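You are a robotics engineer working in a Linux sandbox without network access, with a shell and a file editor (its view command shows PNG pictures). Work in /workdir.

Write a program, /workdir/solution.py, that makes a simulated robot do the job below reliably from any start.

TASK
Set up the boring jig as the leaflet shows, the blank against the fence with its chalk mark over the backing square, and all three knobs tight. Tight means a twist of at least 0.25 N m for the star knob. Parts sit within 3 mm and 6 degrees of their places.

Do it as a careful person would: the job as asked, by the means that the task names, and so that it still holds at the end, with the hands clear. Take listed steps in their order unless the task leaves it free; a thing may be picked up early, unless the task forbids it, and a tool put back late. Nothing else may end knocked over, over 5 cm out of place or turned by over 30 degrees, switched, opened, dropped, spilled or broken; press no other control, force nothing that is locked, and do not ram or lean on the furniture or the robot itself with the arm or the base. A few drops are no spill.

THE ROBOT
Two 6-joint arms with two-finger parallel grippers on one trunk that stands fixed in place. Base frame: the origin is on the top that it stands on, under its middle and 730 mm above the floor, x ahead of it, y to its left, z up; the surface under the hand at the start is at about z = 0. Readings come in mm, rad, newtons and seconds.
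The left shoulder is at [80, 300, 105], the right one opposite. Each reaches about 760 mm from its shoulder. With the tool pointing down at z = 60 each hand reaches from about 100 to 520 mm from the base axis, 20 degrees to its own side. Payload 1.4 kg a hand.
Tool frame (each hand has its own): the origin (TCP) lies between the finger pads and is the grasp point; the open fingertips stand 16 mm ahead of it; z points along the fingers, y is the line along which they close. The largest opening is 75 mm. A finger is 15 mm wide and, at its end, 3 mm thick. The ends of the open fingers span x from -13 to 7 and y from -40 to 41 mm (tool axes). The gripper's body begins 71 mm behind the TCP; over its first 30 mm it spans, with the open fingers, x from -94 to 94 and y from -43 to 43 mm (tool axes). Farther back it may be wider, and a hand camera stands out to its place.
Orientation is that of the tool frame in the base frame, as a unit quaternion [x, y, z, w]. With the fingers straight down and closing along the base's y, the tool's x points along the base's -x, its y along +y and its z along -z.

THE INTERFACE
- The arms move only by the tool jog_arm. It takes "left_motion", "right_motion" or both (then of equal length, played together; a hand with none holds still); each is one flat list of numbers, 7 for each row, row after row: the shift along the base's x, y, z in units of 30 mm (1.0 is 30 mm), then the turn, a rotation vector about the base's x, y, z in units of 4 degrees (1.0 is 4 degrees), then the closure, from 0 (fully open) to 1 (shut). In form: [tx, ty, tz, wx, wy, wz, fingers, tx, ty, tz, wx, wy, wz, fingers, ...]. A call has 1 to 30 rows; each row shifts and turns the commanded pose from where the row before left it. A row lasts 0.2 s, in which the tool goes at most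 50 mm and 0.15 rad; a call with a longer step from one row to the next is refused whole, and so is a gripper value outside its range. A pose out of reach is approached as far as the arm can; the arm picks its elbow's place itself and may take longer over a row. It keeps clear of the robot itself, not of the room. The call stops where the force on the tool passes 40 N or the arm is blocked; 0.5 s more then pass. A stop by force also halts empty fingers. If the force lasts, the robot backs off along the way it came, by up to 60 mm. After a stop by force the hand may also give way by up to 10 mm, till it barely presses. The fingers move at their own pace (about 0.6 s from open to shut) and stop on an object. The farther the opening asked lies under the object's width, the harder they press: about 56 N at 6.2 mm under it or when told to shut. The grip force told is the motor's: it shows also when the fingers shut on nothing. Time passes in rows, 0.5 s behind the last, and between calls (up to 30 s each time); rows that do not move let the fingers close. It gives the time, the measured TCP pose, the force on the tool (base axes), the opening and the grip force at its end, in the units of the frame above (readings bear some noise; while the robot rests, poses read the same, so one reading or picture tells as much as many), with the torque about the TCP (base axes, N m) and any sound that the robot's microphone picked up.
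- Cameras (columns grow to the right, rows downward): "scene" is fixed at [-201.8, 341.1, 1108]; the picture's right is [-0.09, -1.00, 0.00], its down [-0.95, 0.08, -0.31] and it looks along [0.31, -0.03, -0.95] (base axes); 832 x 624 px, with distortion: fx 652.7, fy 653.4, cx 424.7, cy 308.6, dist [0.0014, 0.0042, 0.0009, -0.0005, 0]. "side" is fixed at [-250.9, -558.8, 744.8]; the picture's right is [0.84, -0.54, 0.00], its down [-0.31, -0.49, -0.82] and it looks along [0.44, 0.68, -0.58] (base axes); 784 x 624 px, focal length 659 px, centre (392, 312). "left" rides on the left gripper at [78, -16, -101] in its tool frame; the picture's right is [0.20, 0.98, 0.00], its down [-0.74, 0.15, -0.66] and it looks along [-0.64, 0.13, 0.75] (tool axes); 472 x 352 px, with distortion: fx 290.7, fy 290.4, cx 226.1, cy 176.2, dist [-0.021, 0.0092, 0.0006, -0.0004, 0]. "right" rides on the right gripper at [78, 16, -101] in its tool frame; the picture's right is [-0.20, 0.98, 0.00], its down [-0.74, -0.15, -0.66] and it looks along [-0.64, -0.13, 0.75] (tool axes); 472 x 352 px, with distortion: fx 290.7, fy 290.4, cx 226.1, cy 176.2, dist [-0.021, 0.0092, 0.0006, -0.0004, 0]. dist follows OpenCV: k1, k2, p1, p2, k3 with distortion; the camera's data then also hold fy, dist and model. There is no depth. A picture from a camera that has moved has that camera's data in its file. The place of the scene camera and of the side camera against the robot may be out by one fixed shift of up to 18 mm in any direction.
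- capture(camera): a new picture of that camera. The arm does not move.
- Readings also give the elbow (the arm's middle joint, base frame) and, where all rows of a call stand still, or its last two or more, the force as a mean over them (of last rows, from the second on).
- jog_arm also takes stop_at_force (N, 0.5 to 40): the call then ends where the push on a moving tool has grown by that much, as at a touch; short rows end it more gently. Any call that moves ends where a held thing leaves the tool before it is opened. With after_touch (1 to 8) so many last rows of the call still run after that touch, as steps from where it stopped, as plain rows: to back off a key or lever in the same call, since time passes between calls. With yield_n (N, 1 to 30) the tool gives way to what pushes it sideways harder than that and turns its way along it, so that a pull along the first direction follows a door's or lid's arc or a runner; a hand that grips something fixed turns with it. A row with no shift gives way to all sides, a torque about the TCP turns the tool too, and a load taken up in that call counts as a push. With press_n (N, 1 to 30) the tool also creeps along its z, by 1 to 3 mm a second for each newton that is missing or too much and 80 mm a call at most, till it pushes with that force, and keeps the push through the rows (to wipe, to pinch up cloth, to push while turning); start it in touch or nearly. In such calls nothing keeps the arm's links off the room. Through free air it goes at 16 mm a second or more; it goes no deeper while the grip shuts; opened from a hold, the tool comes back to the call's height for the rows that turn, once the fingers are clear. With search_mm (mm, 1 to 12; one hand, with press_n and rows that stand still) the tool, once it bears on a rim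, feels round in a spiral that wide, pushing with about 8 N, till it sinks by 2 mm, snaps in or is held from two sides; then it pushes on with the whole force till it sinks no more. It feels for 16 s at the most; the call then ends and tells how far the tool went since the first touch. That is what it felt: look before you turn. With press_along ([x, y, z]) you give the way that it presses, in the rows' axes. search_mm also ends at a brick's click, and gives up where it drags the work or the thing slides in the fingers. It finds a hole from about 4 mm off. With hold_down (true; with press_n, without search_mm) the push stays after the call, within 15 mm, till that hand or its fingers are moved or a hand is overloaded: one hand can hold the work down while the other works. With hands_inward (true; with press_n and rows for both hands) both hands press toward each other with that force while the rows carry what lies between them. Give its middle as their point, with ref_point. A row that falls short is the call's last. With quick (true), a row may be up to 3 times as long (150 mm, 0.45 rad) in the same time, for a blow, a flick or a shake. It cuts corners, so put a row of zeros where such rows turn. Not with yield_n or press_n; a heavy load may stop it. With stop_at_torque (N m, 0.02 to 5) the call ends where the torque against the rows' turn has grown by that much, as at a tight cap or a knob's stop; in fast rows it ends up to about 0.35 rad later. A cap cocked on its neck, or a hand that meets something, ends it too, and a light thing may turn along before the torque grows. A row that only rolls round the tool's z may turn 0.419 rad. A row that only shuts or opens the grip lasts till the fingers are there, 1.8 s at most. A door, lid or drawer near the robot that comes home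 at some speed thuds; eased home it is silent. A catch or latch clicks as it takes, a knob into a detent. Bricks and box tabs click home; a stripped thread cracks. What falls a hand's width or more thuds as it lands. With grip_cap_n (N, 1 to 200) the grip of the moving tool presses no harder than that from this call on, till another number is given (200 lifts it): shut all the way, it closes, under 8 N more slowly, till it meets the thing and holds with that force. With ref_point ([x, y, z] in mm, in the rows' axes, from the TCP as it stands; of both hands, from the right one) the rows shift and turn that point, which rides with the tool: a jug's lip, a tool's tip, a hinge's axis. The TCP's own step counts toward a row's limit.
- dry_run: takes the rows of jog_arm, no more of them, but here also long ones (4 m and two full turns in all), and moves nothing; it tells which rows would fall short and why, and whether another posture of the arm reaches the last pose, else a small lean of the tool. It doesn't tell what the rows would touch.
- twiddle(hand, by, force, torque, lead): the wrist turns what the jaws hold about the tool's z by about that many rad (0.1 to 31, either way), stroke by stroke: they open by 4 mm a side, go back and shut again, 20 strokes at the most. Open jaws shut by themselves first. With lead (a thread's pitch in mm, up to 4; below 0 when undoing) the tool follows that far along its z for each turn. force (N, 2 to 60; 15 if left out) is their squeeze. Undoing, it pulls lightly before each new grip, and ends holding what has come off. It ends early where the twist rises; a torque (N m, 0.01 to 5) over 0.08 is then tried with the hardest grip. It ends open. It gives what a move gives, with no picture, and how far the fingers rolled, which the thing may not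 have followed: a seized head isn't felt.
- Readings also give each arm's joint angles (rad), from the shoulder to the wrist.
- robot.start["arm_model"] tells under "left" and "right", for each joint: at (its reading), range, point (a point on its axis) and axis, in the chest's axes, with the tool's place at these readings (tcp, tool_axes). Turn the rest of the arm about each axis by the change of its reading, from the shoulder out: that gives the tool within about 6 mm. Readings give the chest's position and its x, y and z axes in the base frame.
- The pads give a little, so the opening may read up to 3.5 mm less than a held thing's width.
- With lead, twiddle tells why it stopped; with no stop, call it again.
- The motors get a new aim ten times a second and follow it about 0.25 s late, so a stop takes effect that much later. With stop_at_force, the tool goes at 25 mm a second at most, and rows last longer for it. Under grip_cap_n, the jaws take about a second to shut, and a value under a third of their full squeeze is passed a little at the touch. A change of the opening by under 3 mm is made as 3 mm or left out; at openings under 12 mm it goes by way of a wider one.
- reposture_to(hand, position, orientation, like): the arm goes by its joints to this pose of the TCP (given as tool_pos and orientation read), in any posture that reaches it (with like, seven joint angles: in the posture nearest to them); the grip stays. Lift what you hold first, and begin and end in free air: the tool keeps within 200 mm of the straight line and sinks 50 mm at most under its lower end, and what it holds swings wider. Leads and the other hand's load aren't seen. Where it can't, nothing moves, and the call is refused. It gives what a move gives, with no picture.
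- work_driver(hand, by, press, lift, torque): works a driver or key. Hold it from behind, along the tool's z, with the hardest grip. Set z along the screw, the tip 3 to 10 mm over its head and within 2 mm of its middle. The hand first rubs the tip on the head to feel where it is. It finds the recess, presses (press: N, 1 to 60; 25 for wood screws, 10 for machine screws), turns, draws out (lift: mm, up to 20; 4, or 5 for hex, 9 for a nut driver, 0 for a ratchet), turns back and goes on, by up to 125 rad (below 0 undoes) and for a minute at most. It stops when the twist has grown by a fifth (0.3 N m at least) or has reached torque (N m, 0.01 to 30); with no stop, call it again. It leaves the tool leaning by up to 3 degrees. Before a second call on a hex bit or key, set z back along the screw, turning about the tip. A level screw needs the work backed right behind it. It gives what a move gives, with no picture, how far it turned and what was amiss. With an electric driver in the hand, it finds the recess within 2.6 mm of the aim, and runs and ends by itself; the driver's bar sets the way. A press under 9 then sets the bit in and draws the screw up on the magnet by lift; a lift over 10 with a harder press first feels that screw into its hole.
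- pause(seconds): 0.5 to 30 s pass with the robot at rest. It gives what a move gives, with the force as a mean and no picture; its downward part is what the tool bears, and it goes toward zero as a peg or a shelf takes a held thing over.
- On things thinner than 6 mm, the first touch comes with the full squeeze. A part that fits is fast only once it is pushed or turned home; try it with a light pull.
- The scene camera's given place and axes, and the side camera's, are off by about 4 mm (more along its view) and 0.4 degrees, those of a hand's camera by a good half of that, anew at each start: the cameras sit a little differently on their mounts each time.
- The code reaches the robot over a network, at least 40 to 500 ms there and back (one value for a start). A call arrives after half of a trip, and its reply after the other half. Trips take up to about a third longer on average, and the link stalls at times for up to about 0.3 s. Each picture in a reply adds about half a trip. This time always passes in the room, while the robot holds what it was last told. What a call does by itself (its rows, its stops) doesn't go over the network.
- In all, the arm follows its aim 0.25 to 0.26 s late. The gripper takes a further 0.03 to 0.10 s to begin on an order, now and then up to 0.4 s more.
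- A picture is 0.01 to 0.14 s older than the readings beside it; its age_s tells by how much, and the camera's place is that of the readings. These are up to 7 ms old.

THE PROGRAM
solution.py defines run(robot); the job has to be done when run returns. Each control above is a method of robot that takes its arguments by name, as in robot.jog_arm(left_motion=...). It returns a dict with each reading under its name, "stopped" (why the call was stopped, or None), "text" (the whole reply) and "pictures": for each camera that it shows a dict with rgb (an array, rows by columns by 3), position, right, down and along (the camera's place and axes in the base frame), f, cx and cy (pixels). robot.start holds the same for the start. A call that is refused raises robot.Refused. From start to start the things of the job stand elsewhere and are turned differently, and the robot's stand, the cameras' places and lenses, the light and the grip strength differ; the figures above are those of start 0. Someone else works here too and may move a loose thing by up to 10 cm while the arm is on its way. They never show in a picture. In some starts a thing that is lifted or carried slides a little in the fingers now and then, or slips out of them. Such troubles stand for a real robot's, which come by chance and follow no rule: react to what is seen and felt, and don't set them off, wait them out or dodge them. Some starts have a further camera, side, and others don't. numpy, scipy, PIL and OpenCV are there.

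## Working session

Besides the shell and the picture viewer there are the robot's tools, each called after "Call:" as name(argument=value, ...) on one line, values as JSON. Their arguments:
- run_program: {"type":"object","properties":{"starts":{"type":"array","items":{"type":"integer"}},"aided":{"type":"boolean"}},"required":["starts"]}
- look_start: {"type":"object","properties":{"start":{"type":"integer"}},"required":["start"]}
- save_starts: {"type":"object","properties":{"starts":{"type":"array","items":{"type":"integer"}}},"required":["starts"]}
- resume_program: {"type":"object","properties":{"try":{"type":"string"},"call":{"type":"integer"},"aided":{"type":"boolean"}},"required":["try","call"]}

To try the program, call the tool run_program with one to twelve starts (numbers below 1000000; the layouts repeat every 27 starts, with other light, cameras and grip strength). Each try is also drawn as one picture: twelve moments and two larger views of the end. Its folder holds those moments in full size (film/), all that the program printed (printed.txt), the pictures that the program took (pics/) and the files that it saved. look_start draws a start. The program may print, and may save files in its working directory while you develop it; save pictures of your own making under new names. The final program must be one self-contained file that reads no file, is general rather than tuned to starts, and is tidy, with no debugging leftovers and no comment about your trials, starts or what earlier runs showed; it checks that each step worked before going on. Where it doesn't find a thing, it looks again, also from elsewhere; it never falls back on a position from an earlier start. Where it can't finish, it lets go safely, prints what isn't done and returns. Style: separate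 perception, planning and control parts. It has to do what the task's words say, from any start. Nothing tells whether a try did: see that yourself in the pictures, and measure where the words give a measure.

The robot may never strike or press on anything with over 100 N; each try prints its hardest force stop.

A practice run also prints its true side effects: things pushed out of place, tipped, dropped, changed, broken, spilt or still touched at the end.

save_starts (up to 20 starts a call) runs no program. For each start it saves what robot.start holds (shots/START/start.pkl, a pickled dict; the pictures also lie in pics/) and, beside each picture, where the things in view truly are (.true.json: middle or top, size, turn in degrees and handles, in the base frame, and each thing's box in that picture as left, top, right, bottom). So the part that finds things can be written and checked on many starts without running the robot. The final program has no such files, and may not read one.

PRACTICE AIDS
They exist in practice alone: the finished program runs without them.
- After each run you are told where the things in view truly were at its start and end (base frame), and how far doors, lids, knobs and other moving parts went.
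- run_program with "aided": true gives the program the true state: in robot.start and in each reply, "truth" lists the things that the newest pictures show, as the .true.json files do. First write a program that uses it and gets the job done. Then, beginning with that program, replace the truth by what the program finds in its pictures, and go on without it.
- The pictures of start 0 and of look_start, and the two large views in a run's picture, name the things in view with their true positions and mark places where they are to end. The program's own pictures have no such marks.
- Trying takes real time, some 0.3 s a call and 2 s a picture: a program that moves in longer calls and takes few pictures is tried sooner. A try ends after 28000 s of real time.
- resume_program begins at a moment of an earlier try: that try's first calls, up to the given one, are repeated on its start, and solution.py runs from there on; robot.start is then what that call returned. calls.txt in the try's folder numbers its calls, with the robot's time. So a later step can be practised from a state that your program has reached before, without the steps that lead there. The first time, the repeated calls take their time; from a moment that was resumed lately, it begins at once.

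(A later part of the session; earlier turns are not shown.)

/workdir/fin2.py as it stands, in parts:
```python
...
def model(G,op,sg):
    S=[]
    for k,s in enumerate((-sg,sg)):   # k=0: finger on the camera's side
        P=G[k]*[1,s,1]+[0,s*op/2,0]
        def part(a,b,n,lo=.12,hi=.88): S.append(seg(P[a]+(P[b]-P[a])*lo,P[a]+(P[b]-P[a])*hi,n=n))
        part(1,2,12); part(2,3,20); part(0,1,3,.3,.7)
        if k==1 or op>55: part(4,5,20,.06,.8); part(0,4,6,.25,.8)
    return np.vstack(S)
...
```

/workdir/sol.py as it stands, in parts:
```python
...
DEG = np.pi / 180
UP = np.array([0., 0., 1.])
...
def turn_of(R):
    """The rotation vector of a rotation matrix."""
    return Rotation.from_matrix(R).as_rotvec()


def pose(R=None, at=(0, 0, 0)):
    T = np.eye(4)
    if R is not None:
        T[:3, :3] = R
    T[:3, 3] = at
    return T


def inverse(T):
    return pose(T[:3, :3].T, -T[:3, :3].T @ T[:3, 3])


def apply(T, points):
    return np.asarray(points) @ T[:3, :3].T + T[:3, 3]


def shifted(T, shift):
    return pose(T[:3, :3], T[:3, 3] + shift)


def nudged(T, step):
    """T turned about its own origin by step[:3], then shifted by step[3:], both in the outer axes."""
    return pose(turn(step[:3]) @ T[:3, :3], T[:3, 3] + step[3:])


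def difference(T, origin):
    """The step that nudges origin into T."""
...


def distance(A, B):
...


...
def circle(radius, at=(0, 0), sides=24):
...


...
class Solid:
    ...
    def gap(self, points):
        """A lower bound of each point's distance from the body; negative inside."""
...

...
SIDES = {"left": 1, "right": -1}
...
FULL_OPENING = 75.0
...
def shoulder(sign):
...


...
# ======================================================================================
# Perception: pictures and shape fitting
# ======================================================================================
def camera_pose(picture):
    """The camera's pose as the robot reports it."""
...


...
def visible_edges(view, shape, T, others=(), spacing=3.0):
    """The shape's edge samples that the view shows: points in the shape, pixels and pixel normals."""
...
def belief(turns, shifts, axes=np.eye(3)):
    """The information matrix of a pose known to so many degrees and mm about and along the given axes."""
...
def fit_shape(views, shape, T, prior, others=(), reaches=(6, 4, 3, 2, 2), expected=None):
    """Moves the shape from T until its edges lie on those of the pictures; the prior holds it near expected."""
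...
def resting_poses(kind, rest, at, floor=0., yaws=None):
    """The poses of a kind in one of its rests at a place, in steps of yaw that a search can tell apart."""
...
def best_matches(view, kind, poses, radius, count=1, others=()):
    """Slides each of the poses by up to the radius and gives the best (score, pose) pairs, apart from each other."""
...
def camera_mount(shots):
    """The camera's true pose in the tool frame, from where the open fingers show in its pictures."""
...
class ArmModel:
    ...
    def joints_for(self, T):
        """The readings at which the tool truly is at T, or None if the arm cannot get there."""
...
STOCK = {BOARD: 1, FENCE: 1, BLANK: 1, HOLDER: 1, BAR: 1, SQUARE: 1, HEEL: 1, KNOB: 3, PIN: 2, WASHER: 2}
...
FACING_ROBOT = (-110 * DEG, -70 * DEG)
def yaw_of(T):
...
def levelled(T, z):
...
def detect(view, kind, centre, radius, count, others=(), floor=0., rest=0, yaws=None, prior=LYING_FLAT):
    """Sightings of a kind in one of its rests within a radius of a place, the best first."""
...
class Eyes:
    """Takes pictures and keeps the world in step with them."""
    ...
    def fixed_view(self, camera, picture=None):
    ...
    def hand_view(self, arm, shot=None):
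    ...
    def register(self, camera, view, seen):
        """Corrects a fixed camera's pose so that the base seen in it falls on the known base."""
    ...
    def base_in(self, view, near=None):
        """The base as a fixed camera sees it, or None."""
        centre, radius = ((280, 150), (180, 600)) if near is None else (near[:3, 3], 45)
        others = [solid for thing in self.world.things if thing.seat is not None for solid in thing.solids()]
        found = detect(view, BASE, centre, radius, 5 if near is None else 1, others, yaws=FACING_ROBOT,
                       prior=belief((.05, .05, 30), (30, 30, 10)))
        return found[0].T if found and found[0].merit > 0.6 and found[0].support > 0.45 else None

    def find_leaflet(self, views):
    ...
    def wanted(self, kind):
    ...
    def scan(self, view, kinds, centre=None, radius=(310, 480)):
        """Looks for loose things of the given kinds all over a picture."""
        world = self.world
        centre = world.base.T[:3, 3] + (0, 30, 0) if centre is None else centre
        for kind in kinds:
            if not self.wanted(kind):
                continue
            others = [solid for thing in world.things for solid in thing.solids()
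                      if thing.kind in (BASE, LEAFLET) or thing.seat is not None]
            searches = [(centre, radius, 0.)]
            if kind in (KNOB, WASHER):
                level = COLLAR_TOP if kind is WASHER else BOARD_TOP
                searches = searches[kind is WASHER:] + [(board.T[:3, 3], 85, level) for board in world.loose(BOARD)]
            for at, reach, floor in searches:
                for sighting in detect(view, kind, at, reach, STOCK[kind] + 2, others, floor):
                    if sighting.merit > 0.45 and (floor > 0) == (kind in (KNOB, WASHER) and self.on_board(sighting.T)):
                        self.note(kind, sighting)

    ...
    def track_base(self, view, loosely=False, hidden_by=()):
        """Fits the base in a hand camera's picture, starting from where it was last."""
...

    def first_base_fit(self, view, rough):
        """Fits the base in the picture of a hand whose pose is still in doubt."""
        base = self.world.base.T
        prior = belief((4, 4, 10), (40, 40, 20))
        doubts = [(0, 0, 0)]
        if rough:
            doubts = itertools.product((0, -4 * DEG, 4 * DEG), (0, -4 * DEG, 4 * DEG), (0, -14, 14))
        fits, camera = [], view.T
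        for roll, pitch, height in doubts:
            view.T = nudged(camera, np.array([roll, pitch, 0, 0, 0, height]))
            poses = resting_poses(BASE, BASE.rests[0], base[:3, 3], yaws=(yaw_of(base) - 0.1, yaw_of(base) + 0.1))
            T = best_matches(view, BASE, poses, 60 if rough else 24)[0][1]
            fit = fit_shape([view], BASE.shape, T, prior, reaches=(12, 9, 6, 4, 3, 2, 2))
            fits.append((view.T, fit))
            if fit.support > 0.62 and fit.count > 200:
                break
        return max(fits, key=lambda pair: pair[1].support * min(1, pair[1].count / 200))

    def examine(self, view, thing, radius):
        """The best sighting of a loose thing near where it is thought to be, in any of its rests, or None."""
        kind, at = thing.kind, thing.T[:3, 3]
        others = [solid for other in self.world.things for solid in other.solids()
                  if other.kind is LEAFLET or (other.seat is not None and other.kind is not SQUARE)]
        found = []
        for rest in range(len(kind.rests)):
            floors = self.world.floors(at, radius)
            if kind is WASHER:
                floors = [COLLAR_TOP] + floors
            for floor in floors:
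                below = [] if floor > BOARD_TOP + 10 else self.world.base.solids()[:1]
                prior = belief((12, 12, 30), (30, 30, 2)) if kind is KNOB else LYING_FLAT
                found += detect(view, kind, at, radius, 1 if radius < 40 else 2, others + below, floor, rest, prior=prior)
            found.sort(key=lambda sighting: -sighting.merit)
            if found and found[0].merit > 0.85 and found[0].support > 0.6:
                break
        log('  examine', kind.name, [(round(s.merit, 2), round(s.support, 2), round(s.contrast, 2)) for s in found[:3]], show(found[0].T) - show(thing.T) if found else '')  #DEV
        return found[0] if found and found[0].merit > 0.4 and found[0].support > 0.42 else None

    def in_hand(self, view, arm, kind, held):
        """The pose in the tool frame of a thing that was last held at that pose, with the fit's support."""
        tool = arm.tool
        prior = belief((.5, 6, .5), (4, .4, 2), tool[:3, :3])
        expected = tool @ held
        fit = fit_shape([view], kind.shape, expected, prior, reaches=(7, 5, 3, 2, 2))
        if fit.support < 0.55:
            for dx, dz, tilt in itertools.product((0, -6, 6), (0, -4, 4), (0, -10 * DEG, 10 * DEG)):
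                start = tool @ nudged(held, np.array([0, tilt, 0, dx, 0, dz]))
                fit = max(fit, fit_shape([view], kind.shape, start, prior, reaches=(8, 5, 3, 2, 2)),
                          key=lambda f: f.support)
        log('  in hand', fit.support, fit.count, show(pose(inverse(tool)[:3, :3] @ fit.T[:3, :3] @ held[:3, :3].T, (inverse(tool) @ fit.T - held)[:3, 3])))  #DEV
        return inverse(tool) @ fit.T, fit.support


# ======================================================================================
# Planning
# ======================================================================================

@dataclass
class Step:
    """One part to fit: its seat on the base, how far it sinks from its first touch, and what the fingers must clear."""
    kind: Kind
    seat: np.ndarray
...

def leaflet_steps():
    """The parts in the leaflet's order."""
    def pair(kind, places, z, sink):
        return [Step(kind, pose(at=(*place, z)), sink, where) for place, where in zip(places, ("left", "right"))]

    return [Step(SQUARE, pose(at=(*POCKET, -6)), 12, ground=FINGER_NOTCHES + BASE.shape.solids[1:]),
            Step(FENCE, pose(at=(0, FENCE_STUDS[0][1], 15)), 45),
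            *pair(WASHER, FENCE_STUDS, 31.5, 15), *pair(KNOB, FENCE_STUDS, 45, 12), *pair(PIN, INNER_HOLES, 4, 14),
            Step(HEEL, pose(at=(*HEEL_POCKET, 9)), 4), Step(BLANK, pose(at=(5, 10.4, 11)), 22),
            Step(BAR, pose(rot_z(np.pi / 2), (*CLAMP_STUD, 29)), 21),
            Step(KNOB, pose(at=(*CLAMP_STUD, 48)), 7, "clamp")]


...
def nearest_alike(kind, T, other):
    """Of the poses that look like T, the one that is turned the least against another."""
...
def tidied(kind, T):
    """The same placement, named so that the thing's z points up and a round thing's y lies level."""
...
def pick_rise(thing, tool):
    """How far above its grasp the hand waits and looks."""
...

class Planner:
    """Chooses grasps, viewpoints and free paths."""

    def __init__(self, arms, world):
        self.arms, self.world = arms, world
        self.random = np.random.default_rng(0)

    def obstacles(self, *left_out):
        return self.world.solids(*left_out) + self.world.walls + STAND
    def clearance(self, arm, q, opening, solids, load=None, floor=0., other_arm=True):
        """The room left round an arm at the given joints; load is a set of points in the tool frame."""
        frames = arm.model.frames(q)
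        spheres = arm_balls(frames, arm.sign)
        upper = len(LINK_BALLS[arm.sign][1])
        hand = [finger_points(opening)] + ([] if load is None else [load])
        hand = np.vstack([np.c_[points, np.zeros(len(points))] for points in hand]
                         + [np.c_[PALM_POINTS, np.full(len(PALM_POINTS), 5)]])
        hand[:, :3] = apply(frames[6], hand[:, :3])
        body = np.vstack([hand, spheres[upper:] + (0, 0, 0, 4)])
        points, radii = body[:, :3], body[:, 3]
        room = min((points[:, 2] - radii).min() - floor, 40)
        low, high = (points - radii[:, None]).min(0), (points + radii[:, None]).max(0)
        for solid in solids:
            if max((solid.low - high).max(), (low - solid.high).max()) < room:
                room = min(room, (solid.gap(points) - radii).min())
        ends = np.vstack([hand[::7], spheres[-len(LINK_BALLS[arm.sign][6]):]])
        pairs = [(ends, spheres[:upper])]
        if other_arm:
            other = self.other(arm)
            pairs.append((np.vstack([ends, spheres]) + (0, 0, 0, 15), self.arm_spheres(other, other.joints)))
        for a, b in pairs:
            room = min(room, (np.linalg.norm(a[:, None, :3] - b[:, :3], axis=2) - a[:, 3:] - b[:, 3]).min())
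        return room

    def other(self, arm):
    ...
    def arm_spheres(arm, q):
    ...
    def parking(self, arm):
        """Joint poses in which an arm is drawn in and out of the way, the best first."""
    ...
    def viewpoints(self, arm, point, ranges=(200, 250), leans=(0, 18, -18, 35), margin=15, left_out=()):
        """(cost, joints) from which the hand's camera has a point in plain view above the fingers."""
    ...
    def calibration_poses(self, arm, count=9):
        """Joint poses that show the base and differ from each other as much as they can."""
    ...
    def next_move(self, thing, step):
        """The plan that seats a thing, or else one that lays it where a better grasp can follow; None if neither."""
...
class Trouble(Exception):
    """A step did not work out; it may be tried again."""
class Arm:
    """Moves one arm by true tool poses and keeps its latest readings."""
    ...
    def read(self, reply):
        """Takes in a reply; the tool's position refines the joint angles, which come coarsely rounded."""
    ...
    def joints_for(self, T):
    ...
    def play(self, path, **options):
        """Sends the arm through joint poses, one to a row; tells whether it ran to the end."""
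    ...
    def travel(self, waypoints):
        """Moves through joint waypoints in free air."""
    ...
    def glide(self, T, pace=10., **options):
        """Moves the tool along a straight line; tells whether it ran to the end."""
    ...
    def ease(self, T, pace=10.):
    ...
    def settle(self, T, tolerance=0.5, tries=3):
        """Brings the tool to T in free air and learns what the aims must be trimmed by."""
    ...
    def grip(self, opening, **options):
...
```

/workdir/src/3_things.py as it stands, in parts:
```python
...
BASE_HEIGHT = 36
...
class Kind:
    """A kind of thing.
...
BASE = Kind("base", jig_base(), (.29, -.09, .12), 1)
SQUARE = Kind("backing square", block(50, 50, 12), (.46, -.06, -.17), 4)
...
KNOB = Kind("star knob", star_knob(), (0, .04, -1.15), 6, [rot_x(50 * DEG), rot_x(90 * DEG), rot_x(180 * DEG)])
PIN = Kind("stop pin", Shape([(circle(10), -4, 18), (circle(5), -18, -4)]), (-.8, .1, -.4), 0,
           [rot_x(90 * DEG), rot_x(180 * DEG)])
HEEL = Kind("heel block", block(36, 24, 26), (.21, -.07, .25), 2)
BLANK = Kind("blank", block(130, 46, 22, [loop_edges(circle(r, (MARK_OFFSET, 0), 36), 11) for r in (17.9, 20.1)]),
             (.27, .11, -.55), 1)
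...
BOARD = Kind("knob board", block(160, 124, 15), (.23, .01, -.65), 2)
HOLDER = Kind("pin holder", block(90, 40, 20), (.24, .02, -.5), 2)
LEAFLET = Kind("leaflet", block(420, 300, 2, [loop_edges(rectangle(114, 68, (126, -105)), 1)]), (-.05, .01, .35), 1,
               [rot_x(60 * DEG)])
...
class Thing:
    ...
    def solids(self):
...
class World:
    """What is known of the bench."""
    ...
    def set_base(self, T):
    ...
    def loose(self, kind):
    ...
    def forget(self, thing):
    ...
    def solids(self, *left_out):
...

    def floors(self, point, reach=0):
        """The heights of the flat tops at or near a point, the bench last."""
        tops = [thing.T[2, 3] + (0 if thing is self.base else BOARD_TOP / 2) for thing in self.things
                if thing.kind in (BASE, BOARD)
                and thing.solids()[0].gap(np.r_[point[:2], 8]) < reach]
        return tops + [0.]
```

```bash
cd /workdir; python3 - <<'E'
p='/workdir/src/7_eyes.py'; s=open(p).read()
a=s.index('    def first_base_fit('); b=s.index('    def examine(')
s=s[:a]+'''    def first_base_fit(self, view, rough):
        """Fits the base in the picture of a hand whose pose is still in doubt."""
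        base, others = self.world.base.T, self.world.fitted()
        prior = belief((4, 4, 10), (40, 40, 20))
        doubts = [(0, 0, 0)]
        if rough:
            doubts = itertools.product((0, -4 * DEG, 4 * DEG), (0, -4 * DEG, 4 * DEG), (0, -14, 14))
        fits, camera = [], view.T
        for roll, pitch, height in doubts:
            view.T = nudged(camera, np.array([roll, pitch, 0, 0, 0, height]))
            poses = resting_poses(BASE, BASE.rests[0], base[:3, 3], yaws=(yaw_of(base) - 0.1, yaw_of(base) + 0.1))
            T = best_matches(view, BASE, poses, 60 if rough else 24)[0][1]
            moved = [solid.moved(T @ inverse(base)) for solid in others]
            fit = fit_shape([view], BASE.shape, T, prior, moved, (12, 9, 6, 4, 3, 2, 2))
            fits.append((view.T, fit))
            if fit.support > 0.62 and fit.count > 200:
                break
        return max(fits, key=lambda pair: pair[1].support * min(1, pair[1].count / 200))

    def calibrate(self, arm, shots):
        """Fits an arm's model to its pictures of the base; tells whether enough of them showed it."""
        world = self.world
        first = not any(other.model.calibrated for other in self.arms)
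        start = levelled(world.base.T, BASE_HEIGHT)
        freedom = np.array([8, 8, 0.5 * DEG]) if first else np.array([0.3, 0.3, 0.05 * DEG])
        arm.model.mount = camera_mount(shots)
        sightings = {}
        for again in (False, True):
            for i, shot in enumerate(shots):
                if i not in sightings:
                    used, fit = self.first_base_fit(self.hand_view(arm, shot), len(sightings) < 2 and not again)
                    log('  calibration view', i, fit.support, fit.count, show(fit.T))  #DEV
                    if fit.support > 0.5 and fit.count > 100:
                        sightings[i] = (shot.joints, used, fit)
                        world.set_base(arm.model.calibrate(list(sightings.values()), start, freedom))
        keep('calibration_' + arm.side, [(q, used, fit.T, fit.information) for q, used, fit in sightings.values()], arm.model.mount, world.base.T)  #DEV
        correction = world.base.T @ inverse(start)
        for thing in world.things:
            if thing is not world.base and thing.seat is None:
                thing.T = correction @ thing.T
        self.corrections = {camera: correction @ T for camera, T in self.corrections.items()}
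        arm.model.calibrated = len(sightings) >= 4
        return arm.model.calibrated

'''+s[b:]
s=s.replace('''        others = [solid for thing in self.world.things if thing.seat is not None for solid in thing.solids()]
        found = detect(view, BASE, centre, radius, 5 if near is None else 1, others, yaws=FACING_ROBOT,''','''        found = detect(view, BASE, centre, radius, 5 if near is None else 1, self.world.fitted(), yaws=FACING_ROBOT,''')
s=s.replace('''            others = [solid for thing in world.things for solid in thing.solids()
                      if thing.kind in (BASE, LEAFLET) or thing.seat is not None]
''','''            others = world.fitted() + [solid for thing in world.things for solid in thing.solids()
                                       if thing.kind in (BASE, LEAFLET) or (kind is HOLDER and thing.kind in (BOARD, BLANK))]
''')
s=s.replace('''        return inverse(tool) @ fit.T, fit.support''','''        return inverse(tool) @ fit.T, fit.support

    def refine(self, view, thing, prior):
        """Fits a thing close to where it is thought to be."""
        others = [solid for other in self.world.things if other is not thing and other.kind is not BASE
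                  for solid in other.solids()]
        if thing.seat is not None and thing.kind in (SQUARE, PIN, HEEL):
            others.append(self.world.base.solids()[0].moved(pose(at=-UP * 0.5)))
        fit = fit_shape([view], thing.kind.shape, thing.T, prior, others, (7, 5, 3, 2, 2))
        log('  refine', thing.kind.name, fit.support, fit.count, np.r_[difference(fit.T, thing.T)[3:], np.degrees(difference(fit.T, thing.T)[:3])])  #DEV
        return fit''')
open(p,'w').write(s)
p='/workdir/src/3_things.py'; s=open(p).read()
s=s.replace('''    def floors(''','''    def fitted(self):
        """The solids of the parts that are on the jig."""
        return [solid for thing in self.things if thing.seat is not None for solid in thing.solids()]

    def floors(''')
open(p,'w').write(s)
p='/workdir/src/8_planning.py'; s=open(p).read()
s=s.replace("Step(BLANK, pose(at=(5, 10.4, 11)), 22)","Step(BLANK, shifted(BLANK_SEAT, (0, -12, 0)), 22)")
s=s.replace('''def leaflet_steps():
    """The parts in the leaflet's order."""''','''BLANK_SEAT = pose(at=(5, 10.4, 11))


def leaflet_steps():
    """The parts in the leaflet's order; the blank is first put down a finger's width short of the fence."""''')
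s=s.replace('''        if other_arm:
            other = self.other(arm)
            pairs.append((np.vstack([ends, spheres]) + (0, 0, 0, 15), self.arm_spheres(other, other.joints)))
        for a, b in pairs:
            room = min(room, (np.linalg.norm(a[:, None, :3] - b[:, :3], axis=2) - a[:, 3:] - b[:, 3]).min())
        return room
''','''        room = min(room, ball_gap(ends, spheres[:upper]))
        return min(room, self.apart(arm, q) - 10) if other_arm else room

    def apart(self, arm, q):
        """The gap between an arm at the given joints and the other arm."""
        other = self.other(arm)
        return ball_gap(self.arm_spheres(arm, q), self.arm_spheres(other, other.joints))
''').replace('''        pairs = [(ends, spheres[:upper])]
''','')
s=s.replace('''class Planner:''','''def ball_gap(a, b):
    return (np.linalg.norm(a[:, None, :3] - b[:, :3], axis=2) - a[:, 3:] - b[:, 3]).min()


class Planner:''')
open(p,'w').write(s)
E
cat > src/A_skills.py <<'E'
# ======================================================================================
# Control: handling things
# ======================================================================================

class Hands:
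    """The robot's skills: going, looking, taking and putting."""

    def __init__(self, robot):
        self.robot = robot
        self.world = World()
        self.arms = [Arm(robot, side) for side in SIDES]
        self.eyes = Eyes(robot, self.arms, self.world)
        self.planner = Planner(self.arms, self.world)
        for arm in self.arms:
            arm.model.mount = inverse(arm.read_pose) @ camera_pose(robot.start["pictures"][arm.side])

    # ---- going and looking

    def route(self, arm, goal):
        load = None if arm.load is None else apply(arm.held, arm.load.kind.points)
        return self.planner.route(arm, goal, max(arm.opening, arm.asked_opening), load)

    def go(self, arm, goal):
        """Travels to a joint pose; the other arm makes way if it has to."""
        path = self.route(arm, goal) if self.planner.apart(arm, goal) > 40 else None
        if path is None:
            self.park(self.planner.other(arm))
            path = self.route(arm, goal)
        if path is None or self.planner.apart(arm, goal) < 15:
            raise Trouble("there is no free way for the arm")
        arm.travel(path)

    def park(self, arm, choice=0):
        poses = self.planner.parking(arm)
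        for goal in poses[choice:] + poses[:choice]:
            if np.abs(goal - arm.joints).max() < 0.05:
                return
            path = self.route(arm, goal)
            if path:
                return arm.travel(path)

    def prepare(self, arm):
        """Calibrates an arm before its first work."""
        if arm.model.calibrated:
            return
        arm.grip(FULL_OPENING)
        shots = []
        for goal in self.planner.calibration_poses(arm):
            try:
                self.go(arm, goal)
                shots.append(self.eyes.shot(arm))
            except Trouble:
                continue
        if not shots or not self.eyes.calibrate(arm, shots):
            raise Trouble(f"the {arm.side} hand's camera did not find the base")

    def look_at(self, point, subject=None, skip=0):
        """A hand camera's view of a point, from the best of its viewpoints after so many."""
        def effort(arm):
            return np.linalg.norm(point[:2] - shoulder(arm.sign)[:2]) + (0 if arm.model.calibrated else 300)

        for arm in sorted(self.arms, key=effort):
            if next(self.planner.viewpoints(arm, point, left_out=[subject]), None):
                self.prepare(arm)
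                arm.grip(FULL_OPENING)
                for _, goal in itertools.islice(self.planner.viewpoints(arm, point, left_out=[subject]), skip, skip + 4):
                    try:
                        self.go(arm, goal)
                        return self.eyes.hand_view(arm)
                    except Trouble:
                        continue
        raise Trouble("no camera gets a view of the place")

    def inspect(self, thing):
        """Looks closely at a loose thing and its neighbours."""
        view = self.look_at(thing.T[:3, 3], thing)
        sighting = self.eyes.examine(view, thing, 18) or self.eyes.examine(view, thing, 110)
        snap(view, 'inspect', [(thing.kind.shape, sighting.T if sighting else thing.T)])  #DEV
        if sighting is None:
            self.world.forget(thing)
            raise Trouble(f"the {thing.kind.name} is not where it was")
        thing.T = tidied(thing.kind, sighting.T)
        for other in self.world.things:
            if (other is not thing and other.seat is None and other.kind in STOCK
                    and min(solid.gap(apply(thing.T, thing.kind.points)).min() for solid in other.solids()) < 45):
                sighting = self.eyes.examine(view, other, 14)
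                if sighting and sighting.share > 0.3:
                    other.T = tidied(other.kind, sighting.T)

    # ---- taking

    def take(self, thing, plan):
        arm, kind, grasp = plan.arm, thing.kind, plan.grasp
        self.prepare(arm)
        tool = thing.T @ grasp.T
        rise = UP * pick_rise(thing, tool)
        self.go(arm, arm.joints_for(shifted(tool, rise)))
        view = self.eyes.hand_view(arm)
        fit = self.eyes.refine(view, thing, belief((2, 2, 10) if kind is KNOB else (.3, .3, 10), (5, 5, 1)))
        snap(view, 'take', [(kind.shape, fit.T)])  #DEV
        if fit.support < 0.45:
            raise Trouble(f"the {kind.name} is not under the hand")
        thing.T = nearest_alike(kind, fit.T, thing.T)
        tool = thing.T @ grasp.T
        arm.grip(plan.opening)
        arm.settle(shifted(tool, rise * 0.6), 1, 2)
        arm.ease(tool)
        log('    at grasp', (tool - arm.tool)[:3, 3], arm.force)  #DEV
        if distance(arm.tool, tool) > 4:
            arm.glide(shifted(tool, rise))
            raise Trouble(f"the fingers met something beside the {kind.name}")
        held = inverse(arm.tool) @ thing.T
        arm.grip(0)
        log('    gripped', arm.opening, grasp.width, arm.reply[arm.side + '_grip_force'])  #DEV
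        if not -6 < arm.opening - grasp.width < 3:
            arm.grip(plan.opening)
            arm.glide(shifted(tool, rise))
            raise Trouble(f"the fingers did not close on the {kind.name}")
        self.world.forget(thing)
        arm.load, arm.held = thing, shifted(held, (0, inverse(grasp.T)[1, 3] - held[1, 3], 0))
        arm.glide(shifted(tool, rise))
        self.check_load(arm, grasp)

    def check_load(self, arm, grasp):
        if arm.opening < grasp.width - 7:
            name, arm.load = arm.load.kind.name, None
            raise Trouble(f"the {name} slipped out of the fingers")

    # ---- putting

    def sight(self, arm, plan):
        """Looks at the held thing and the base together; gives the tool pose that seats the thing."""
        self.check_load(arm, plan.grasp)
        kind, view = arm.load.kind, self.eyes.hand_view(arm)
        held, support = self.eyes.in_hand(view, arm, kind, arm.held)
        if support > 0.4:
            arm.held = nearest_alike(kind, held, arm.held)
        arm.load.T = arm.tool @ arm.held
        found = self.eyes.track_base(view, hidden_by=arm.load.solids())
        snap(view, 'sight', [(kind.shape, arm.load.T), (BASE.shape, self.world.base.T)], self.world.fitted())  #DEV
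        if not found or support < 0.4:
            raise Trouble(f"the {kind.name} and its place do not show clearly")
        return self.world.base.T @ plan.seat @ inverse(arm.held)

    def line_up(self, arm, plan):
        """Brings the held thing just above its place; gives the tool pose that seats it."""
        sink = plan.step.sink
        goal = self.sight(arm, plan)
        for _ in range(3):
            arm.settle(shifted(goal, UP * (sink + 3)), 0.4, 2)
            goal = self.sight(arm, plan)
            miss = (arm.load.T - self.world.base.T @ plan.seat)[:3, 3]
            log('    lined up', miss - UP * sink, np.degrees(difference(arm.tool, goal)[:3]))  #DEV
            if np.linalg.norm(miss[:2]) < 1:
                break
        return goal

    def lower(self, arm, goal, sink):
        """Lowers the held thing to the goal; tells whether it got there."""
        entry = shifted(goal, UP * max(sink - 7, 0))
        arm.settle(shifted(goal, UP * (sink + 2)), 0.35, 2)
        arm.ease(shifted(entry, -UP * 1), 4)
        log('    entry', (arm.tool - entry)[:3, 3], arm.force)  #DEV
        if sink and (arm.tool - entry)[2, 3] > 2.5:
            arm.play([arm.aim_joints] * 3, press_n=8, search_mm=4, press_along=[0, 0, -1])
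            log('    search', (arm.tool - entry)[:3, 3], arm.force, arm.reply['text'][:400])  #DEV
            arm.aim = arm.read_pose
            if (arm.tool - entry)[2, 3] > 2.5:
                return False
        if sink > 7:
            arm.ease(shifted(goal, -UP * 1), 6)
        log('    lowered', (arm.tool - goal)[:3, 3], arm.force)  #DEV
        return (arm.tool - goal)[2, 3] < 2.5

    def let_go(self, arm, width, seat):
        """Opens a little and rises clear of the thing, which is then at the seat."""
        thing, arm.load = arm.load, None
        thing.T, thing.seat = self.world.base.T @ seat, seat
        self.world.things.append(thing)
        arm.grip(width + 6)
        arm.glide(shifted(arm.tool, UP * pick_rise(thing, arm.tool)))

    def put(self, plan):
        arm, step, thing = plan.arm, plan.step, plan.arm.load
        goal = self.world.base.T @ plan.seat @ inverse(arm.held)
        self.go(arm, arm.joints_for(shifted(goal, UP * (step.sink + 8))))
        for _ in range(3):
            goal = self.line_up(arm, plan)
            checkpoint(self, plan=plan, goal=goal)  #DEV
            if step.kind is KNOB and STOP_AT_KNOB: raise SystemExit  #DEV
            if self.lower(arm, goal, step.sink):
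                return self.let_go(arm, plan.grasp.width, plan.seat)
            arm.ease(shifted(goal, UP * (step.sink + 4)))
        raise Trouble(f"the {thing.kind.name} does not go into its place")

    def misfit(self, arm, thing):
        """How far a fitted thing is seen to be off its seat, as a step; None if it does not show there."""
        arm.grip(FULL_OPENING)
        view = self.eyes.hand_view(arm)
        self.eyes.track_base(view)
        fit = self.eyes.refine(view, thing, belief((3, 3, 10), (5, 5, 3)))
        snap(view, 'check', [(thing.kind.shape, fit.T)])  #DEV
        return difference(fit.T, thing.T) if fit.support > 0.4 else None
E
cat > src/B_job.py <<'E'
# ======================================================================================
# Control: the job
# ======================================================================================

class Job:
    """Works through the leaflet."""

    def __init__(self, robot):
        self.hands = Hands(robot)
        self.world, self.eyes, self.planner = self.hands.world, self.hands.eyes, self.hands.planner
        self.steps = leaflet_steps()
        self.done = 0

    def missing(self):
        return [kind for kind in STOCK if len(self.world.loose(kind)) < self.eyes.wanted(kind)]

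    def survey(self):
        eyes, world = self.eyes, self.world
        views = {camera: eyes.fixed_view(camera, self.hands.robot.start["pictures"][camera]) for camera in eyes.fixed_cameras}
        for camera, view in list(views.items()):
            seen = eyes.base_in(view, world.base and world.base.T)
            if seen is None:
                del views[camera]
                continue
            if world.base is None:
                world.set_base(levelled(seen, BASE_HEIGHT))
            eyes.register(camera, view, seen)
        eyes.find_leaflet(views.values())
        for view in views.values():
            eyes.scan(view, self.missing())
        arm = min(self.hands.arms, key=lambda arm: np.linalg.norm(shoulder(arm.sign) - world.base.T[:3, 3] - (0, 60, 0)))
        self.hands.prepare(arm)
        if self.missing():
            for arm in self.hands.arms:
                if abs(shoulder(arm.sign)[1] - world.base.T[1, 3]) < 480:
                    self.hands.park(arm)
            for camera in views:
                eyes.scan(eyes.fixed_view(camera), self.missing())
        log('survey', [(t.kind.name, t.T[:3, 3].round().tolist(), round(t.merit, 2)) for t in world.things], [k.name for k in self.missing()])  #DEV

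    def fit(self, step):
        hands = self.hands
        thing = max(self.world.loose(step.kind), key=lambda thing: thing.T[2, 2] + thing.merit / 10)
        for _ in range(3):
            hands.inspect(thing)
            plan = self.planner.next_move(thing, step)
            if plan is None:
                raise Trouble(f"no grasp reaches the {step.kind.name}")
            log(' plan', plan.arm.side, plan.grasp.pitch, plan.cost, plan.opening, plan.step is step)  #DEV
            hands.take(thing, plan)
            hands.put(plan)
            if plan.step is step:
                return hands.misfit(plan.arm, thing)
            thing.seat = None

    def work(self):
        if self.world.base is None:
            self.survey()
        while self.done < len(self.steps):
            checkpoint(self.hands, done=self.done)  #DEV
            log('STEP', self.steps[self.done].name)  #DEV
            self.fit(self.steps[self.done])
            self.done += 1


def run(robot):
    Job(robot).work()
E
cat > dev_tail.py <<'E'
import pickle, io, time, base64, zlib, os
np.set_printoptions(linewidth=200, suppress=True, precision=2)
_LOG = []; _REC = []; STOP_AT_KNOB = False
def log(*a):
    if not _LOG: _LOG.append(open('log.txt', 'w'))
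    print('%d/%.0f' % (_REC[0].n, _REC[0].t) if _REC else '', *[round(float(x), 2) if isinstance(x, (float, np.floating)) else x for x in a], file=_LOG[0], flush=True)
def show(T): return np.r_[T[:3, 3], np.degrees(turn_of(T[:3, :3]))]
def keep(name, *data):
    if _REC: pickle.dump(data, open(name + '.pkl', 'wb'))
def overlay(view, things, zoom=1.5, others=()):
    im = cv2.resize(view.rgb[..., ::-1], None, fx=zoom, fy=zoom, interpolation=cv2.INTER_CUBIC)
    for c in cv2.findContours(view.hidden.astype(np.uint8), cv2.RETR_LIST, cv2.CHAIN_APPROX_SIMPLE)[0]:
        cv2.polylines(im, [(c * zoom).astype(np.int32)], True, (255, 128, 0), 1)
    for k, (shape, T) in enumerate(things):
        uv = visible_edges(view, shape, T, others)[1]
        for p in uv: cv2.circle(im, tuple(np.round(((p + .5) * zoom - .5) * 16).astype(int).tolist()), 10, ((0, 255, 0), (0, 0, 255))[k % 2], -1, cv2.LINE_AA, 4)
    return im
def snap(view, name, things, others=()):
    if _REC:
        cv2.imwrite('o_%04d_%s.jpg' % (_REC[0].n, name), overlay(view, things, 1.5, others))
        pickle.dump((view.T, view.focal, view.centre, view.lens, view.bench_colour, cv2.imencode('.png', view.rgb)[1], cv2.imencode('.png', view.hidden)[1], [T for _, T in things]), open('v_%04d_%s.pkl' % (_REC[0].n, name), 'wb'))
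class Rec:
    def __init__(s, robot, n=0): s._r = robot; s.n = n; s.t = 0; s.start = robot.start; s.Refused = robot.Refused; _REC[:] = [s]
    def __getattr__(s, k):
        f = getattr(s._r, k)
        def g(**a):
            r = f(**a); s.n += 1; s.t = r.get('time', s.t); return r
        return g
class _P(pickle.Pickler):
    def persistent_id(s, o):
        if isinstance(o, Rec): return 'robot'
        if isinstance(o, Kind): return 'kind ' + o.name
        if isinstance(o, type) and globals().get(o.__name__) is o and o.__module__ == Kind.__module__: return 'class ' + o.__name__
class _U(pickle.Unpickler):
    def persistent_load(s, i):
        if i == 'robot': return _REC[0] if _REC else None
        if i[:5] == 'class': return globals()[i[6:]]
        return next(k for k in list(globals().values()) if isinstance(k, Kind) and k.name == i[5:])
_DONE = [0]
def checkpoint(hands, **extra):
    if not _REC: return
    _DONE[0] = extra.setdefault('done', _DONE[0])
    for a in hands.arms: a.reply = {k: v for k, v in a.reply.items() if k != 'pictures'}
    with open('state_%04d.pkl' % _REC[0].n, 'wb') as f: _P(f).dump(dict(hands=hands, n=_REC[0].n, **extra))
def restore(robot, blob):
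    Rec(robot); d = _U(io.BytesIO(zlib.decompress(base64.b64decode(blob)))).load(); _REC[0].n = d['n']
    job = Job.__new__(Job); h = job.hands = d['hands']; job.world, job.eyes, job.planner = h.world, h.eyes, h.planner
    job.steps = leaflet_steps(); job.done = _DONE[0] = d['done']
    return job, d
_run = run
def run(robot):
    try:
        if 'STATE' in globals():
            job, d = restore(robot, STATE)
            return experiment(job, d) if 'experiment' in globals() else job.work()
        _run(Rec(robot))
    except SystemExit: log('exit')
    except Exception:
        import traceback; log(traceback.format_exc()); print(traceback.format_exc()[-300:])
E
cat > build.py <<'E'
import glob,sys,re,base64,zlib
final='final' in sys.argv
parts=[f for f in sorted(glob.glob('/workdir/src/*.py'))]
text='\n\n'.join(open(f).read().rstrip('\n')+'\n' for f in parts)
dev=text+'\n\n'+open('/workdir/dev_tail.py').read()
open('/workdir/sol.py','w').write(dev)
extra=[a for a in sys.argv[1:] if a.endswith('.py')]
if final: out=''.join(l for l in text.splitlines(True) if not l.rstrip().endswith('#DEV'))
else:
    out=dev+''.join('\n\n'+open(f).read() for f in extra)
    for a in sys.argv[1:]:
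        if a.endswith('.pkl'): out+='\nSTATE=%r\n'%base64.b64encode(zlib.compress(open(a,'rb').read()))
        elif '=' in a: out+='\n'+a+'\n'
compile(out,'solution.py','exec')
if 'offline' not in sys.argv: open('/workdir/solution.py','w').write(out)
print(len(out.splitlines()),'lines')
E
python3 build.py STOP_AT_KNOB=True; python3 t_plan.py 12 13 | cut -c1-250
python3 - <<'E'
from sol import *
import sol,io
class R: pass
r=R(); r.start=pickle.load(open('shots/12/start.pkl','rb')); r.Refused=Exception
rec=Rec(r); h=Hands(rec)
import os; os.chdir('/tmp'); checkpoint(h,done=0); b=base64.b64encode(zlib.compress(open('state_0000.pkl','rb').read())); print(len(b)); print(restore(r,b)[0].hands.arms[0].tool)
E
```

```text
1965 lines
12 [278. 250.] squa:l+0/1.2 | fenc:l+16/0.2 | wash:l+0/2.6 | wash:l+0/2.6 | knob:l+0/0.5 | knob:l+0/0.3 | pin:l+0/0.4 | pin:l+0/0.3 | bloc:l+0/0.1 | blan:l+0/1.1 | bar:l+12/1.1 | knob:l+0/0.1 4
13 [278. -50.] squa:l+0/2.0 | fenc:l+24/0.8 | wash:l+0/2.6 | wash:l-24/4.5 | knob:l+0/0.2 | knob:l-24/2.6 | pin:l+0/0.1 | pin:l+0/0.9 | bloc:r+0/3.1 | blan:r+0/0.2 l+0/1.9 | bar:r+0/0.7 | knob:l+0/0.7 4
3996
[[ -1.    -0.    -0.   187.6 ]
 [ -0.     1.     0.01 628.58]
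 [  0.     0.01  -1.   102.08]
 [  0.     0.     0.     1.  ]]
```

Call:
run_program(starts=[12,24,13])

```text
start 12: the program ran to its end; ended at 76 s after 26 calls; force stops 0; side effects: none; picture: runs/012_start12/film.png
truly, at the start (base frame, mm): backing square middle [104.0, 86.0, 6.0], turned 21.0 degrees; beech fence middle [423.0, 250.0, 15.0], turned -90.0 degrees; washer middle [335.0, 527.0, 25.0], turned -90.0 degrees; stop pin middle [481.0, 288.0, 18.0], turned 86.0 degrees; washer middle [285.0, 527.0, 25.0], turned -90.0 degrees; stop pin middle [281.0, 604.0, 18.0], turned 111.0 degrees; opener blank middle [174.0, -65.0, 11.0], turned -14.0 degrees; heel block middle [366.0, -25.0, 13.0], turned -144.0 degrees; clamp bar middle [313.0, -133.0, 7.0], turned -100.0 degrees; star knob middle [484.0, 522.0, 12.0], turned 124.0 degrees; star knob middle [464.0, 446.0, 12.0], turned -141.0 degrees; star knob middle [289.0, 468.0, 27.0], turned -113.0 degrees; cross screwdriver middle [338.0, -225.0, 15.0], turned 0.0 degrees; stop holder middle [208.0, 485.0, 10.0], turned -90.0 degrees; screw block middle [463.0, -420.0, 11.0], turned -90.0 degrees; cast opener middle [258.0, -315.0, 17.0], turned 0.0 degrees
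truly, at the end (base frame, mm): backing square middle [172.0, 12.0, 6.0], turned 22.0 degrees; beech fence middle [423.0, 250.0, 15.0], turned -90.0 degrees; washer middle [335.0, 527.0, 25.0], turned -90.0 degrees; stop pin middle [481.0, 288.0, 18.0], turned 86.0 degrees; washer middle [285.0, 527.0, 25.0], turned -90.0 degrees; stop pin middle [281.0, 604.0, 18.0], turned 111.0 degrees; opener blank middle [174.0, -65.0, 11.0], turned -14.0 degrees; heel block middle [366.0, -25.0, 13.0], turned -144.0 degrees; clamp bar middle [313.0, -133.0, 7.0], turned -100.0 degrees; star knob middle [484.0, 522.0, 12.0], turned 124.0 degrees; star knob middle [464.0, 446.0, 12.0], turned -141.0 degrees; star knob middle [289.0, 468.0, 27.0], turned -113.0 degrees; cross screwdriver middle [338.0, -225.0, 15.0], turned 0.0 degrees; screw block middle [463.0, -420.0, 11.0], turned -90.0 degrees; cast opener middle [258.0, -315.0, 17.0], turned 0.0 degrees; cross screw middle [463.0, -442.0, 24.0], turned -90.0 degrees
one])
    ~~~~~~~~^^^^^^^^^^^^^^^^^^^^^^^
  File "solution.py", line 1885, in fit
    hands.take(thing, plan)
    ~~~~~~~~~~^^^^^^^^^^^^^
  File "solution.py", line 1732, in take
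    raise Trouble(f"the {kind.name} is not under the hand")
<run_path>.Trouble: the backing square is not under the hand

start 24: the program ran to its end; ended at 52 s after 19 calls; force stops 0; side effects: none; picture: runs/012_start24/film.png
truly, at the start (base frame, mm): backing square middle [60.0, 129.0, 6.0], turned 26.0 degrees; beech fence middle [420.0, 370.0, 15.0], turned -94.0 degrees; washer middle [371.0, 671.0, 25.0], turned -107.0 degrees; stop pin middle [102.0, 486.0, 18.0], turned -144.0 degrees; washer middle [323.0, 686.0, 25.0], turned -107.0 degrees; stop pin middle [15.0, 573.0, 18.0], turned 12.0 degrees; opener blank middle [360.0, 50.0, 11.0], turned -30.0 degrees; heel block middle [419.0, 155.0, 13.0], turned 101.0 degrees; clamp bar middle [262.0, 166.0, 7.0], turned -92.0 degrees; star knob middle [437.0, 694.0, 14.0], turned 164.0 degrees; star knob middle [435.0, 615.0, 27.0], turned 93.0 degrees; star knob middle [310.0, 595.0, 27.0], turned 177.0 degrees; cross screw middle [463.0, -298.0, 24.0], turned -90.0 degrees; cross screw middle [463.0, -342.0, 24.0], turned -90.0 degrees; screw block middle [463.0, -320.0, 11.0], turned -90.0 degrees; jig base middle [278.0, 350.0, 41.0], turned -90.0 degrees
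truly, at the end (base frame, mm): backing square middle [60.0, 129.0, 6.0], turned 26.0 degrees; beech fence middle [420.0, 370.0, 15.0], turned -94.0 degrees; washer middle [371.0, 671.0, 25.0], turned -107.0 degrees; stop pin middle [102.0, 486.0, 18.0], turned -144.0 degrees; washer middle [323.0, 686.0, 25.0], turned -107.0 degrees; stop pin middle [15.0, 573.0, 18.0], turned 12.0 degrees; opener blank middle [360.0, 50.0, 11.0], turned -30.0 degrees; heel block middle [419.0, 155.0, 13.0], turned 101.0 degrees; clamp bar middle [262.0, 166.0, 7.0], turned -92.0 degrees; star knob middle [437.0, 694.0, 14.0], turned 164.0 degrees; star knob middle [435.0, 615.0, 27.0], turned 93.0 degrees; star knob middle [310.0, 595.0, 27.0], turned 177.0 degrees; cross screw middle [463.0, -298.0, 24.0], turned -90.0 degrees; cross screw middle [463.0, -342.0, 24.0], turned -90.0 degrees; screw block middle [463.0, -320.0, 11.0], turned -90.0 degrees; jig base middle [278.0, 350.0, 41.0], turned -90.0 degrees
fit
    hands.inspect(thing)
    ~~~~~~~~~~~~~^^^^^^^
  File "solution.py", line 1706, in inspect
    view = self.look_at(thing.T[:3, 3], thing)
  File "solution.py", line 1702, in look_at
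    raise Trouble("no camera gets a view of the place")
<run_path>.Trouble: no camera gets a view of the place

start 13: the program ran to its end; ended at 122 s after 49 calls; force stops 0; side effects: none; picture: runs/012_start13/film.png
truly, at the start (base frame, mm): backing square middle [83.0, -157.0, 6.0], turned -179.0 degrees; beech fence middle [441.0, -63.0, 15.0], turned -77.0 degrees; washer middle [329.0, 234.0, 25.0], turned -95.0 degrees; stop pin middle [320.0, 302.0, 18.0], turned 125.0 degrees; washer middle [279.0, 238.0, 25.0], turned -95.0 degrees; stop pin middle [66.0, -67.0, 18.0], turned 108.0 degrees; opener blank middle [270.0, -332.0, 11.0], turned 9.0 degrees; heel block middle [387.0, -271.0, 13.0], turned 21.0 degrees; clamp bar middle [457.0, -314.0, 7.0], turned -3.0 degrees; star knob middle [471.0, 224.0, 12.0], turned -76.0 degrees; star knob middle [468.0, 127.0, 12.0], turned 177.0 degrees; star knob middle [373.0, 190.0, 27.0], turned 86.0 degrees; knob board middle [334.0, 201.0, 14.0], turned -95.0 degrees; stop holder middle [208.0, 185.0, 10.0], turned -90.0 degrees; cross screwdriver middle [338.0, -525.0, 15.0], turned 0.0 degrees; jig base middle [278.0, -50.0, 41.0], turned -90.0 degrees
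truly, at the end (base frame, mm): backing square middle [83.0, -157.0, 6.0], turned -179.0 degrees; beech fence middle [441.0, -63.0, 15.0], turned -77.0 degrees; washer middle [329.0, 234.0, 25.0], turned -95.0 degrees; stop pin middle [320.0, 302.0, 18.0], turned 125.0 degrees; washer middle [279.0, 238.0, 25.0], turned -95.0 degrees; stop pin middle [66.0, -67.0, 18.0], turned 108.0 degrees; opener blank middle [270.0, -332.0, 11.0], turned 9.0 degrees; heel block middle [387.0, -271.0, 13.0], turned 21.0 degrees; clamp bar middle [457.0, -314.0, 7.0], turned -3.0 degrees; star knob middle [471.0, 224.0, 12.0], turned -76.0 degrees; star knob middle [468.0, 127.0, 12.0], turned 177.0 degrees; star knob middle [373.0, 190.0, 27.0], turned 86.0 degrees; jig base middle [278.0, -50.0, 41.0], turned -90.0 degrees; knob board middle [334.0, 201.0, 14.0], turned -95.0 degrees; stop holder middle [208.0, 185.0, 10.0], turned -90.0 degrees; cross screwdriver middle [338.0, -525.0, 15.0], turned 0.0 degrees
^^^^^^^^^^^^^^^^^^^
  File "solution.py", line 1885, in fit
    hands.take(thing, plan)
    ~~~~~~~~~~^^^^^^^^^^^^^
  File "solution.py", line 1741, in take
    raise Trouble(f"the fingers met something beside the {kind.name}")
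<run_path>.Trouble: the fingers met something beside the backing square
```

```bash
cd /workdir; cat runs/012_start12/log.txt | cut -c1-200
```

```text
0/0 leaflet 0.84 0.82 [593.31 248.64 136.63  45.71 -48.36 -83.77]
1/13     travel 14 [0.06 0.28 1.18]
3/19     travel 16 [0.23 0.34 0.68]
5/23     travel 8 [-0.06  0.24  0.07]
7/28     travel 10 [ 0.41  0.3  -0.  ]
9/32     travel 8 [1.02 0.33 0.29]
12/41     travel 28 [ 0.48 -0.51 -0.22]
14/45     travel 8 [-0.39  0.39 -1.73]
16/50     travel 12 [ 0.18 -0.72 -0.83]
18/55     travel 12 [0.35 0.35 0.  ]
19/55 mount 0.85 [ 0.05  1.43  0.25 -0.13 -0.05  0.04]
19/55   calibration view 0 0.76 613 [274.67 245.79  37.4   -1.79  -0.21 -91.39]
19/55 calibrate 1 0.63 [ 0.12 -0.94  0.45 -0.51  1.16  1.3 ] [0.11 0.01 6.01 6.  ] [-0.05 -0.04 -0.03] [ 0.39 -0.49  0.31 -1.04 -1.37 -0.92]
19/55   calibration view 1 0.73 495 [278.15 251.52  35.47  -0.49  -0.2  -90.12]
19/55 calibrate 2 1.78 [ 0.57 -0.36 -0.05 -0.89  1.45  1.72] [0.38 0.06 6.04 5.82] [ 0.2   0.29 -0.04] [-0.68 -0.33  0.26 -2.39 -1.19 -0.78]
19/55   calibration view 2 0.7 581 [280.16 248.02  35.18   0.02   0.01 -90.07]
19/55 calibrate 3 2.26 [ 0.29  0.01 -0.3  -0.99  1.4   1.41] [ 0.72 -0.47  5.98  5.92] [ 0.19  0.27 -0.02] [-0.33 -1.16  0.01 -2.68 -1.27 -0.62]
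19/55   calibration view 3 0.36 624 [271.65 253.31  43.83   2.68   1.31 -88.82]
19/55   calibration view 4 0.78 429 [281.   250.5   35.77   0.53   0.04 -90.15]
19/55 calibrate 4 4.82 [ 0.5  -0.18 -0.28 -0.41  1.32  1.63] [ 2.63 -1.06  7.07  5.49] [-0.02  0.06 -0.04] [-0.96 -0.16 -0.28 -2.16 -1.25 -1.9 ]
19/55   calibration view 5 0.77 509 [279.6  248.61  35.96  -0.01   0.16 -90.12]
19/55 calibrate 5 6.84 [ 0.5  -0.16 -0.18 -0.55  1.31  1.62] [ 3.27 -0.28  8.14  3.38] [ 0.03  0.08 -0.04] [-0.73 -0.03 -0.19 -2.23 -1.29 -1.37]
19/55   calibration view 6 0.4 572 [270.98 247.73  34.89   1.73  -2.81 -91.03]
19/55   calibration view 7 0.77 639 [279.8  248.1   36.62  -0.02  -0.03 -90.09]
19/55 calibrate 6 8.43 [ 0.49 -0.21 -0.1  -0.6   1.31  1.59] [3.63 0.97 8.49 2.8 ] [ 0.03  0.08 -0.04] [-0.86  0.01 -0.27 -2.2  -1.3  -1.3 ]
19/55   calibration view 8 0.72 510 [278.53 248.03  35.85  -0.53  -0.06 -90.03]
19/55 calibrate 7 13.87 [ 0.54 -0.2   0.03 -0.69  1.4   1.61] [3.75 0.64 9.12 3.6 ] [ 0.07 -0.   -0.04] [-0.74 -0.1  -1.3  -2.11 -1.35 -1.78]
19/55   calibration view 3 0.73 631 [277.74 249.21  33.15  -0.33   0.83 -90.31]
19/55 calibrate 8 36.69 [ 0.4  -0.16 -0.58 -0.14  1.39  1.48] [ 2.96 -1.75  1.02  4.1 ] [-0.02  0.05 -0.04] [-0.74  0.04 -1.43 -2.27 -1.52 -4.47]
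19/55   calibration view 6 0.76 570 [279.06 248.46  34.11   0.04   0.34 -90.27]
19/55 calibrate 9 44.87 [ 0.3  -0.17 -0.47 -0.18  1.42  1.38] [ 2.88 -4.77 -1.55  4.48] [ 0.04  0.02 -0.03] [-0.69  0.01 -3.63 -2.23 -1.63 -6.39]
20/63     travel 13 [-1.07  0.24  0.17]
22/63 survey [('base', [279.0, 249.0, 36.0], 1.0), ('leaflet', [599.0, 253.0, 137.0], 1.0), ('knob board', [345.0, 494.0, 7.0], np.float64(0.96)), ('fence', [424.0, 248.0, 14.0], np.float64(1.43)), ('
22/63 STEP backing square
23/72     travel 20 [ 0.    0.99 -0.32]
24/72   examine backing square [(np.float64(0.94), np.float64(0.55), np.float64(0.85))] [ 2.4  -1.   -1.52 -0.1   0.    0.73]
24/72  plan left 0 2.17 59.0 True
25/75     travel 2 [ 0.03 -0.45  0.62]
26/75   refine backing square 0.07 189 [ 0.06 -0.09  0.17 -0.   -0.01  1.59]
26/75 Traceback (most recent call last):
  File "solution.py", line 1960, in run
    _run(Rec(robot))
    ~~~~^^^^^^^^^^^^
  File "solution.py", line 1902, in run
    Job(robot).work()
    ~~~~~~~~~~~~~~~^^
  File "solution.py", line 1897, in work
    self.fit(self.steps[self.done])
    ~~~~~~~~^^^^^^^^^^^^^^^^^^^^^^^
  File "solution.py", line 1885, in fit
    hands.take(thing, plan)
    ~~~~~~~~~~^^^^^^^^^^^^^
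  File "solution.py", line 1732, in take
    raise Trouble(f"the {kind.name} is not under the hand")
<run_path>.Trouble: the backing square is not under the hand
```

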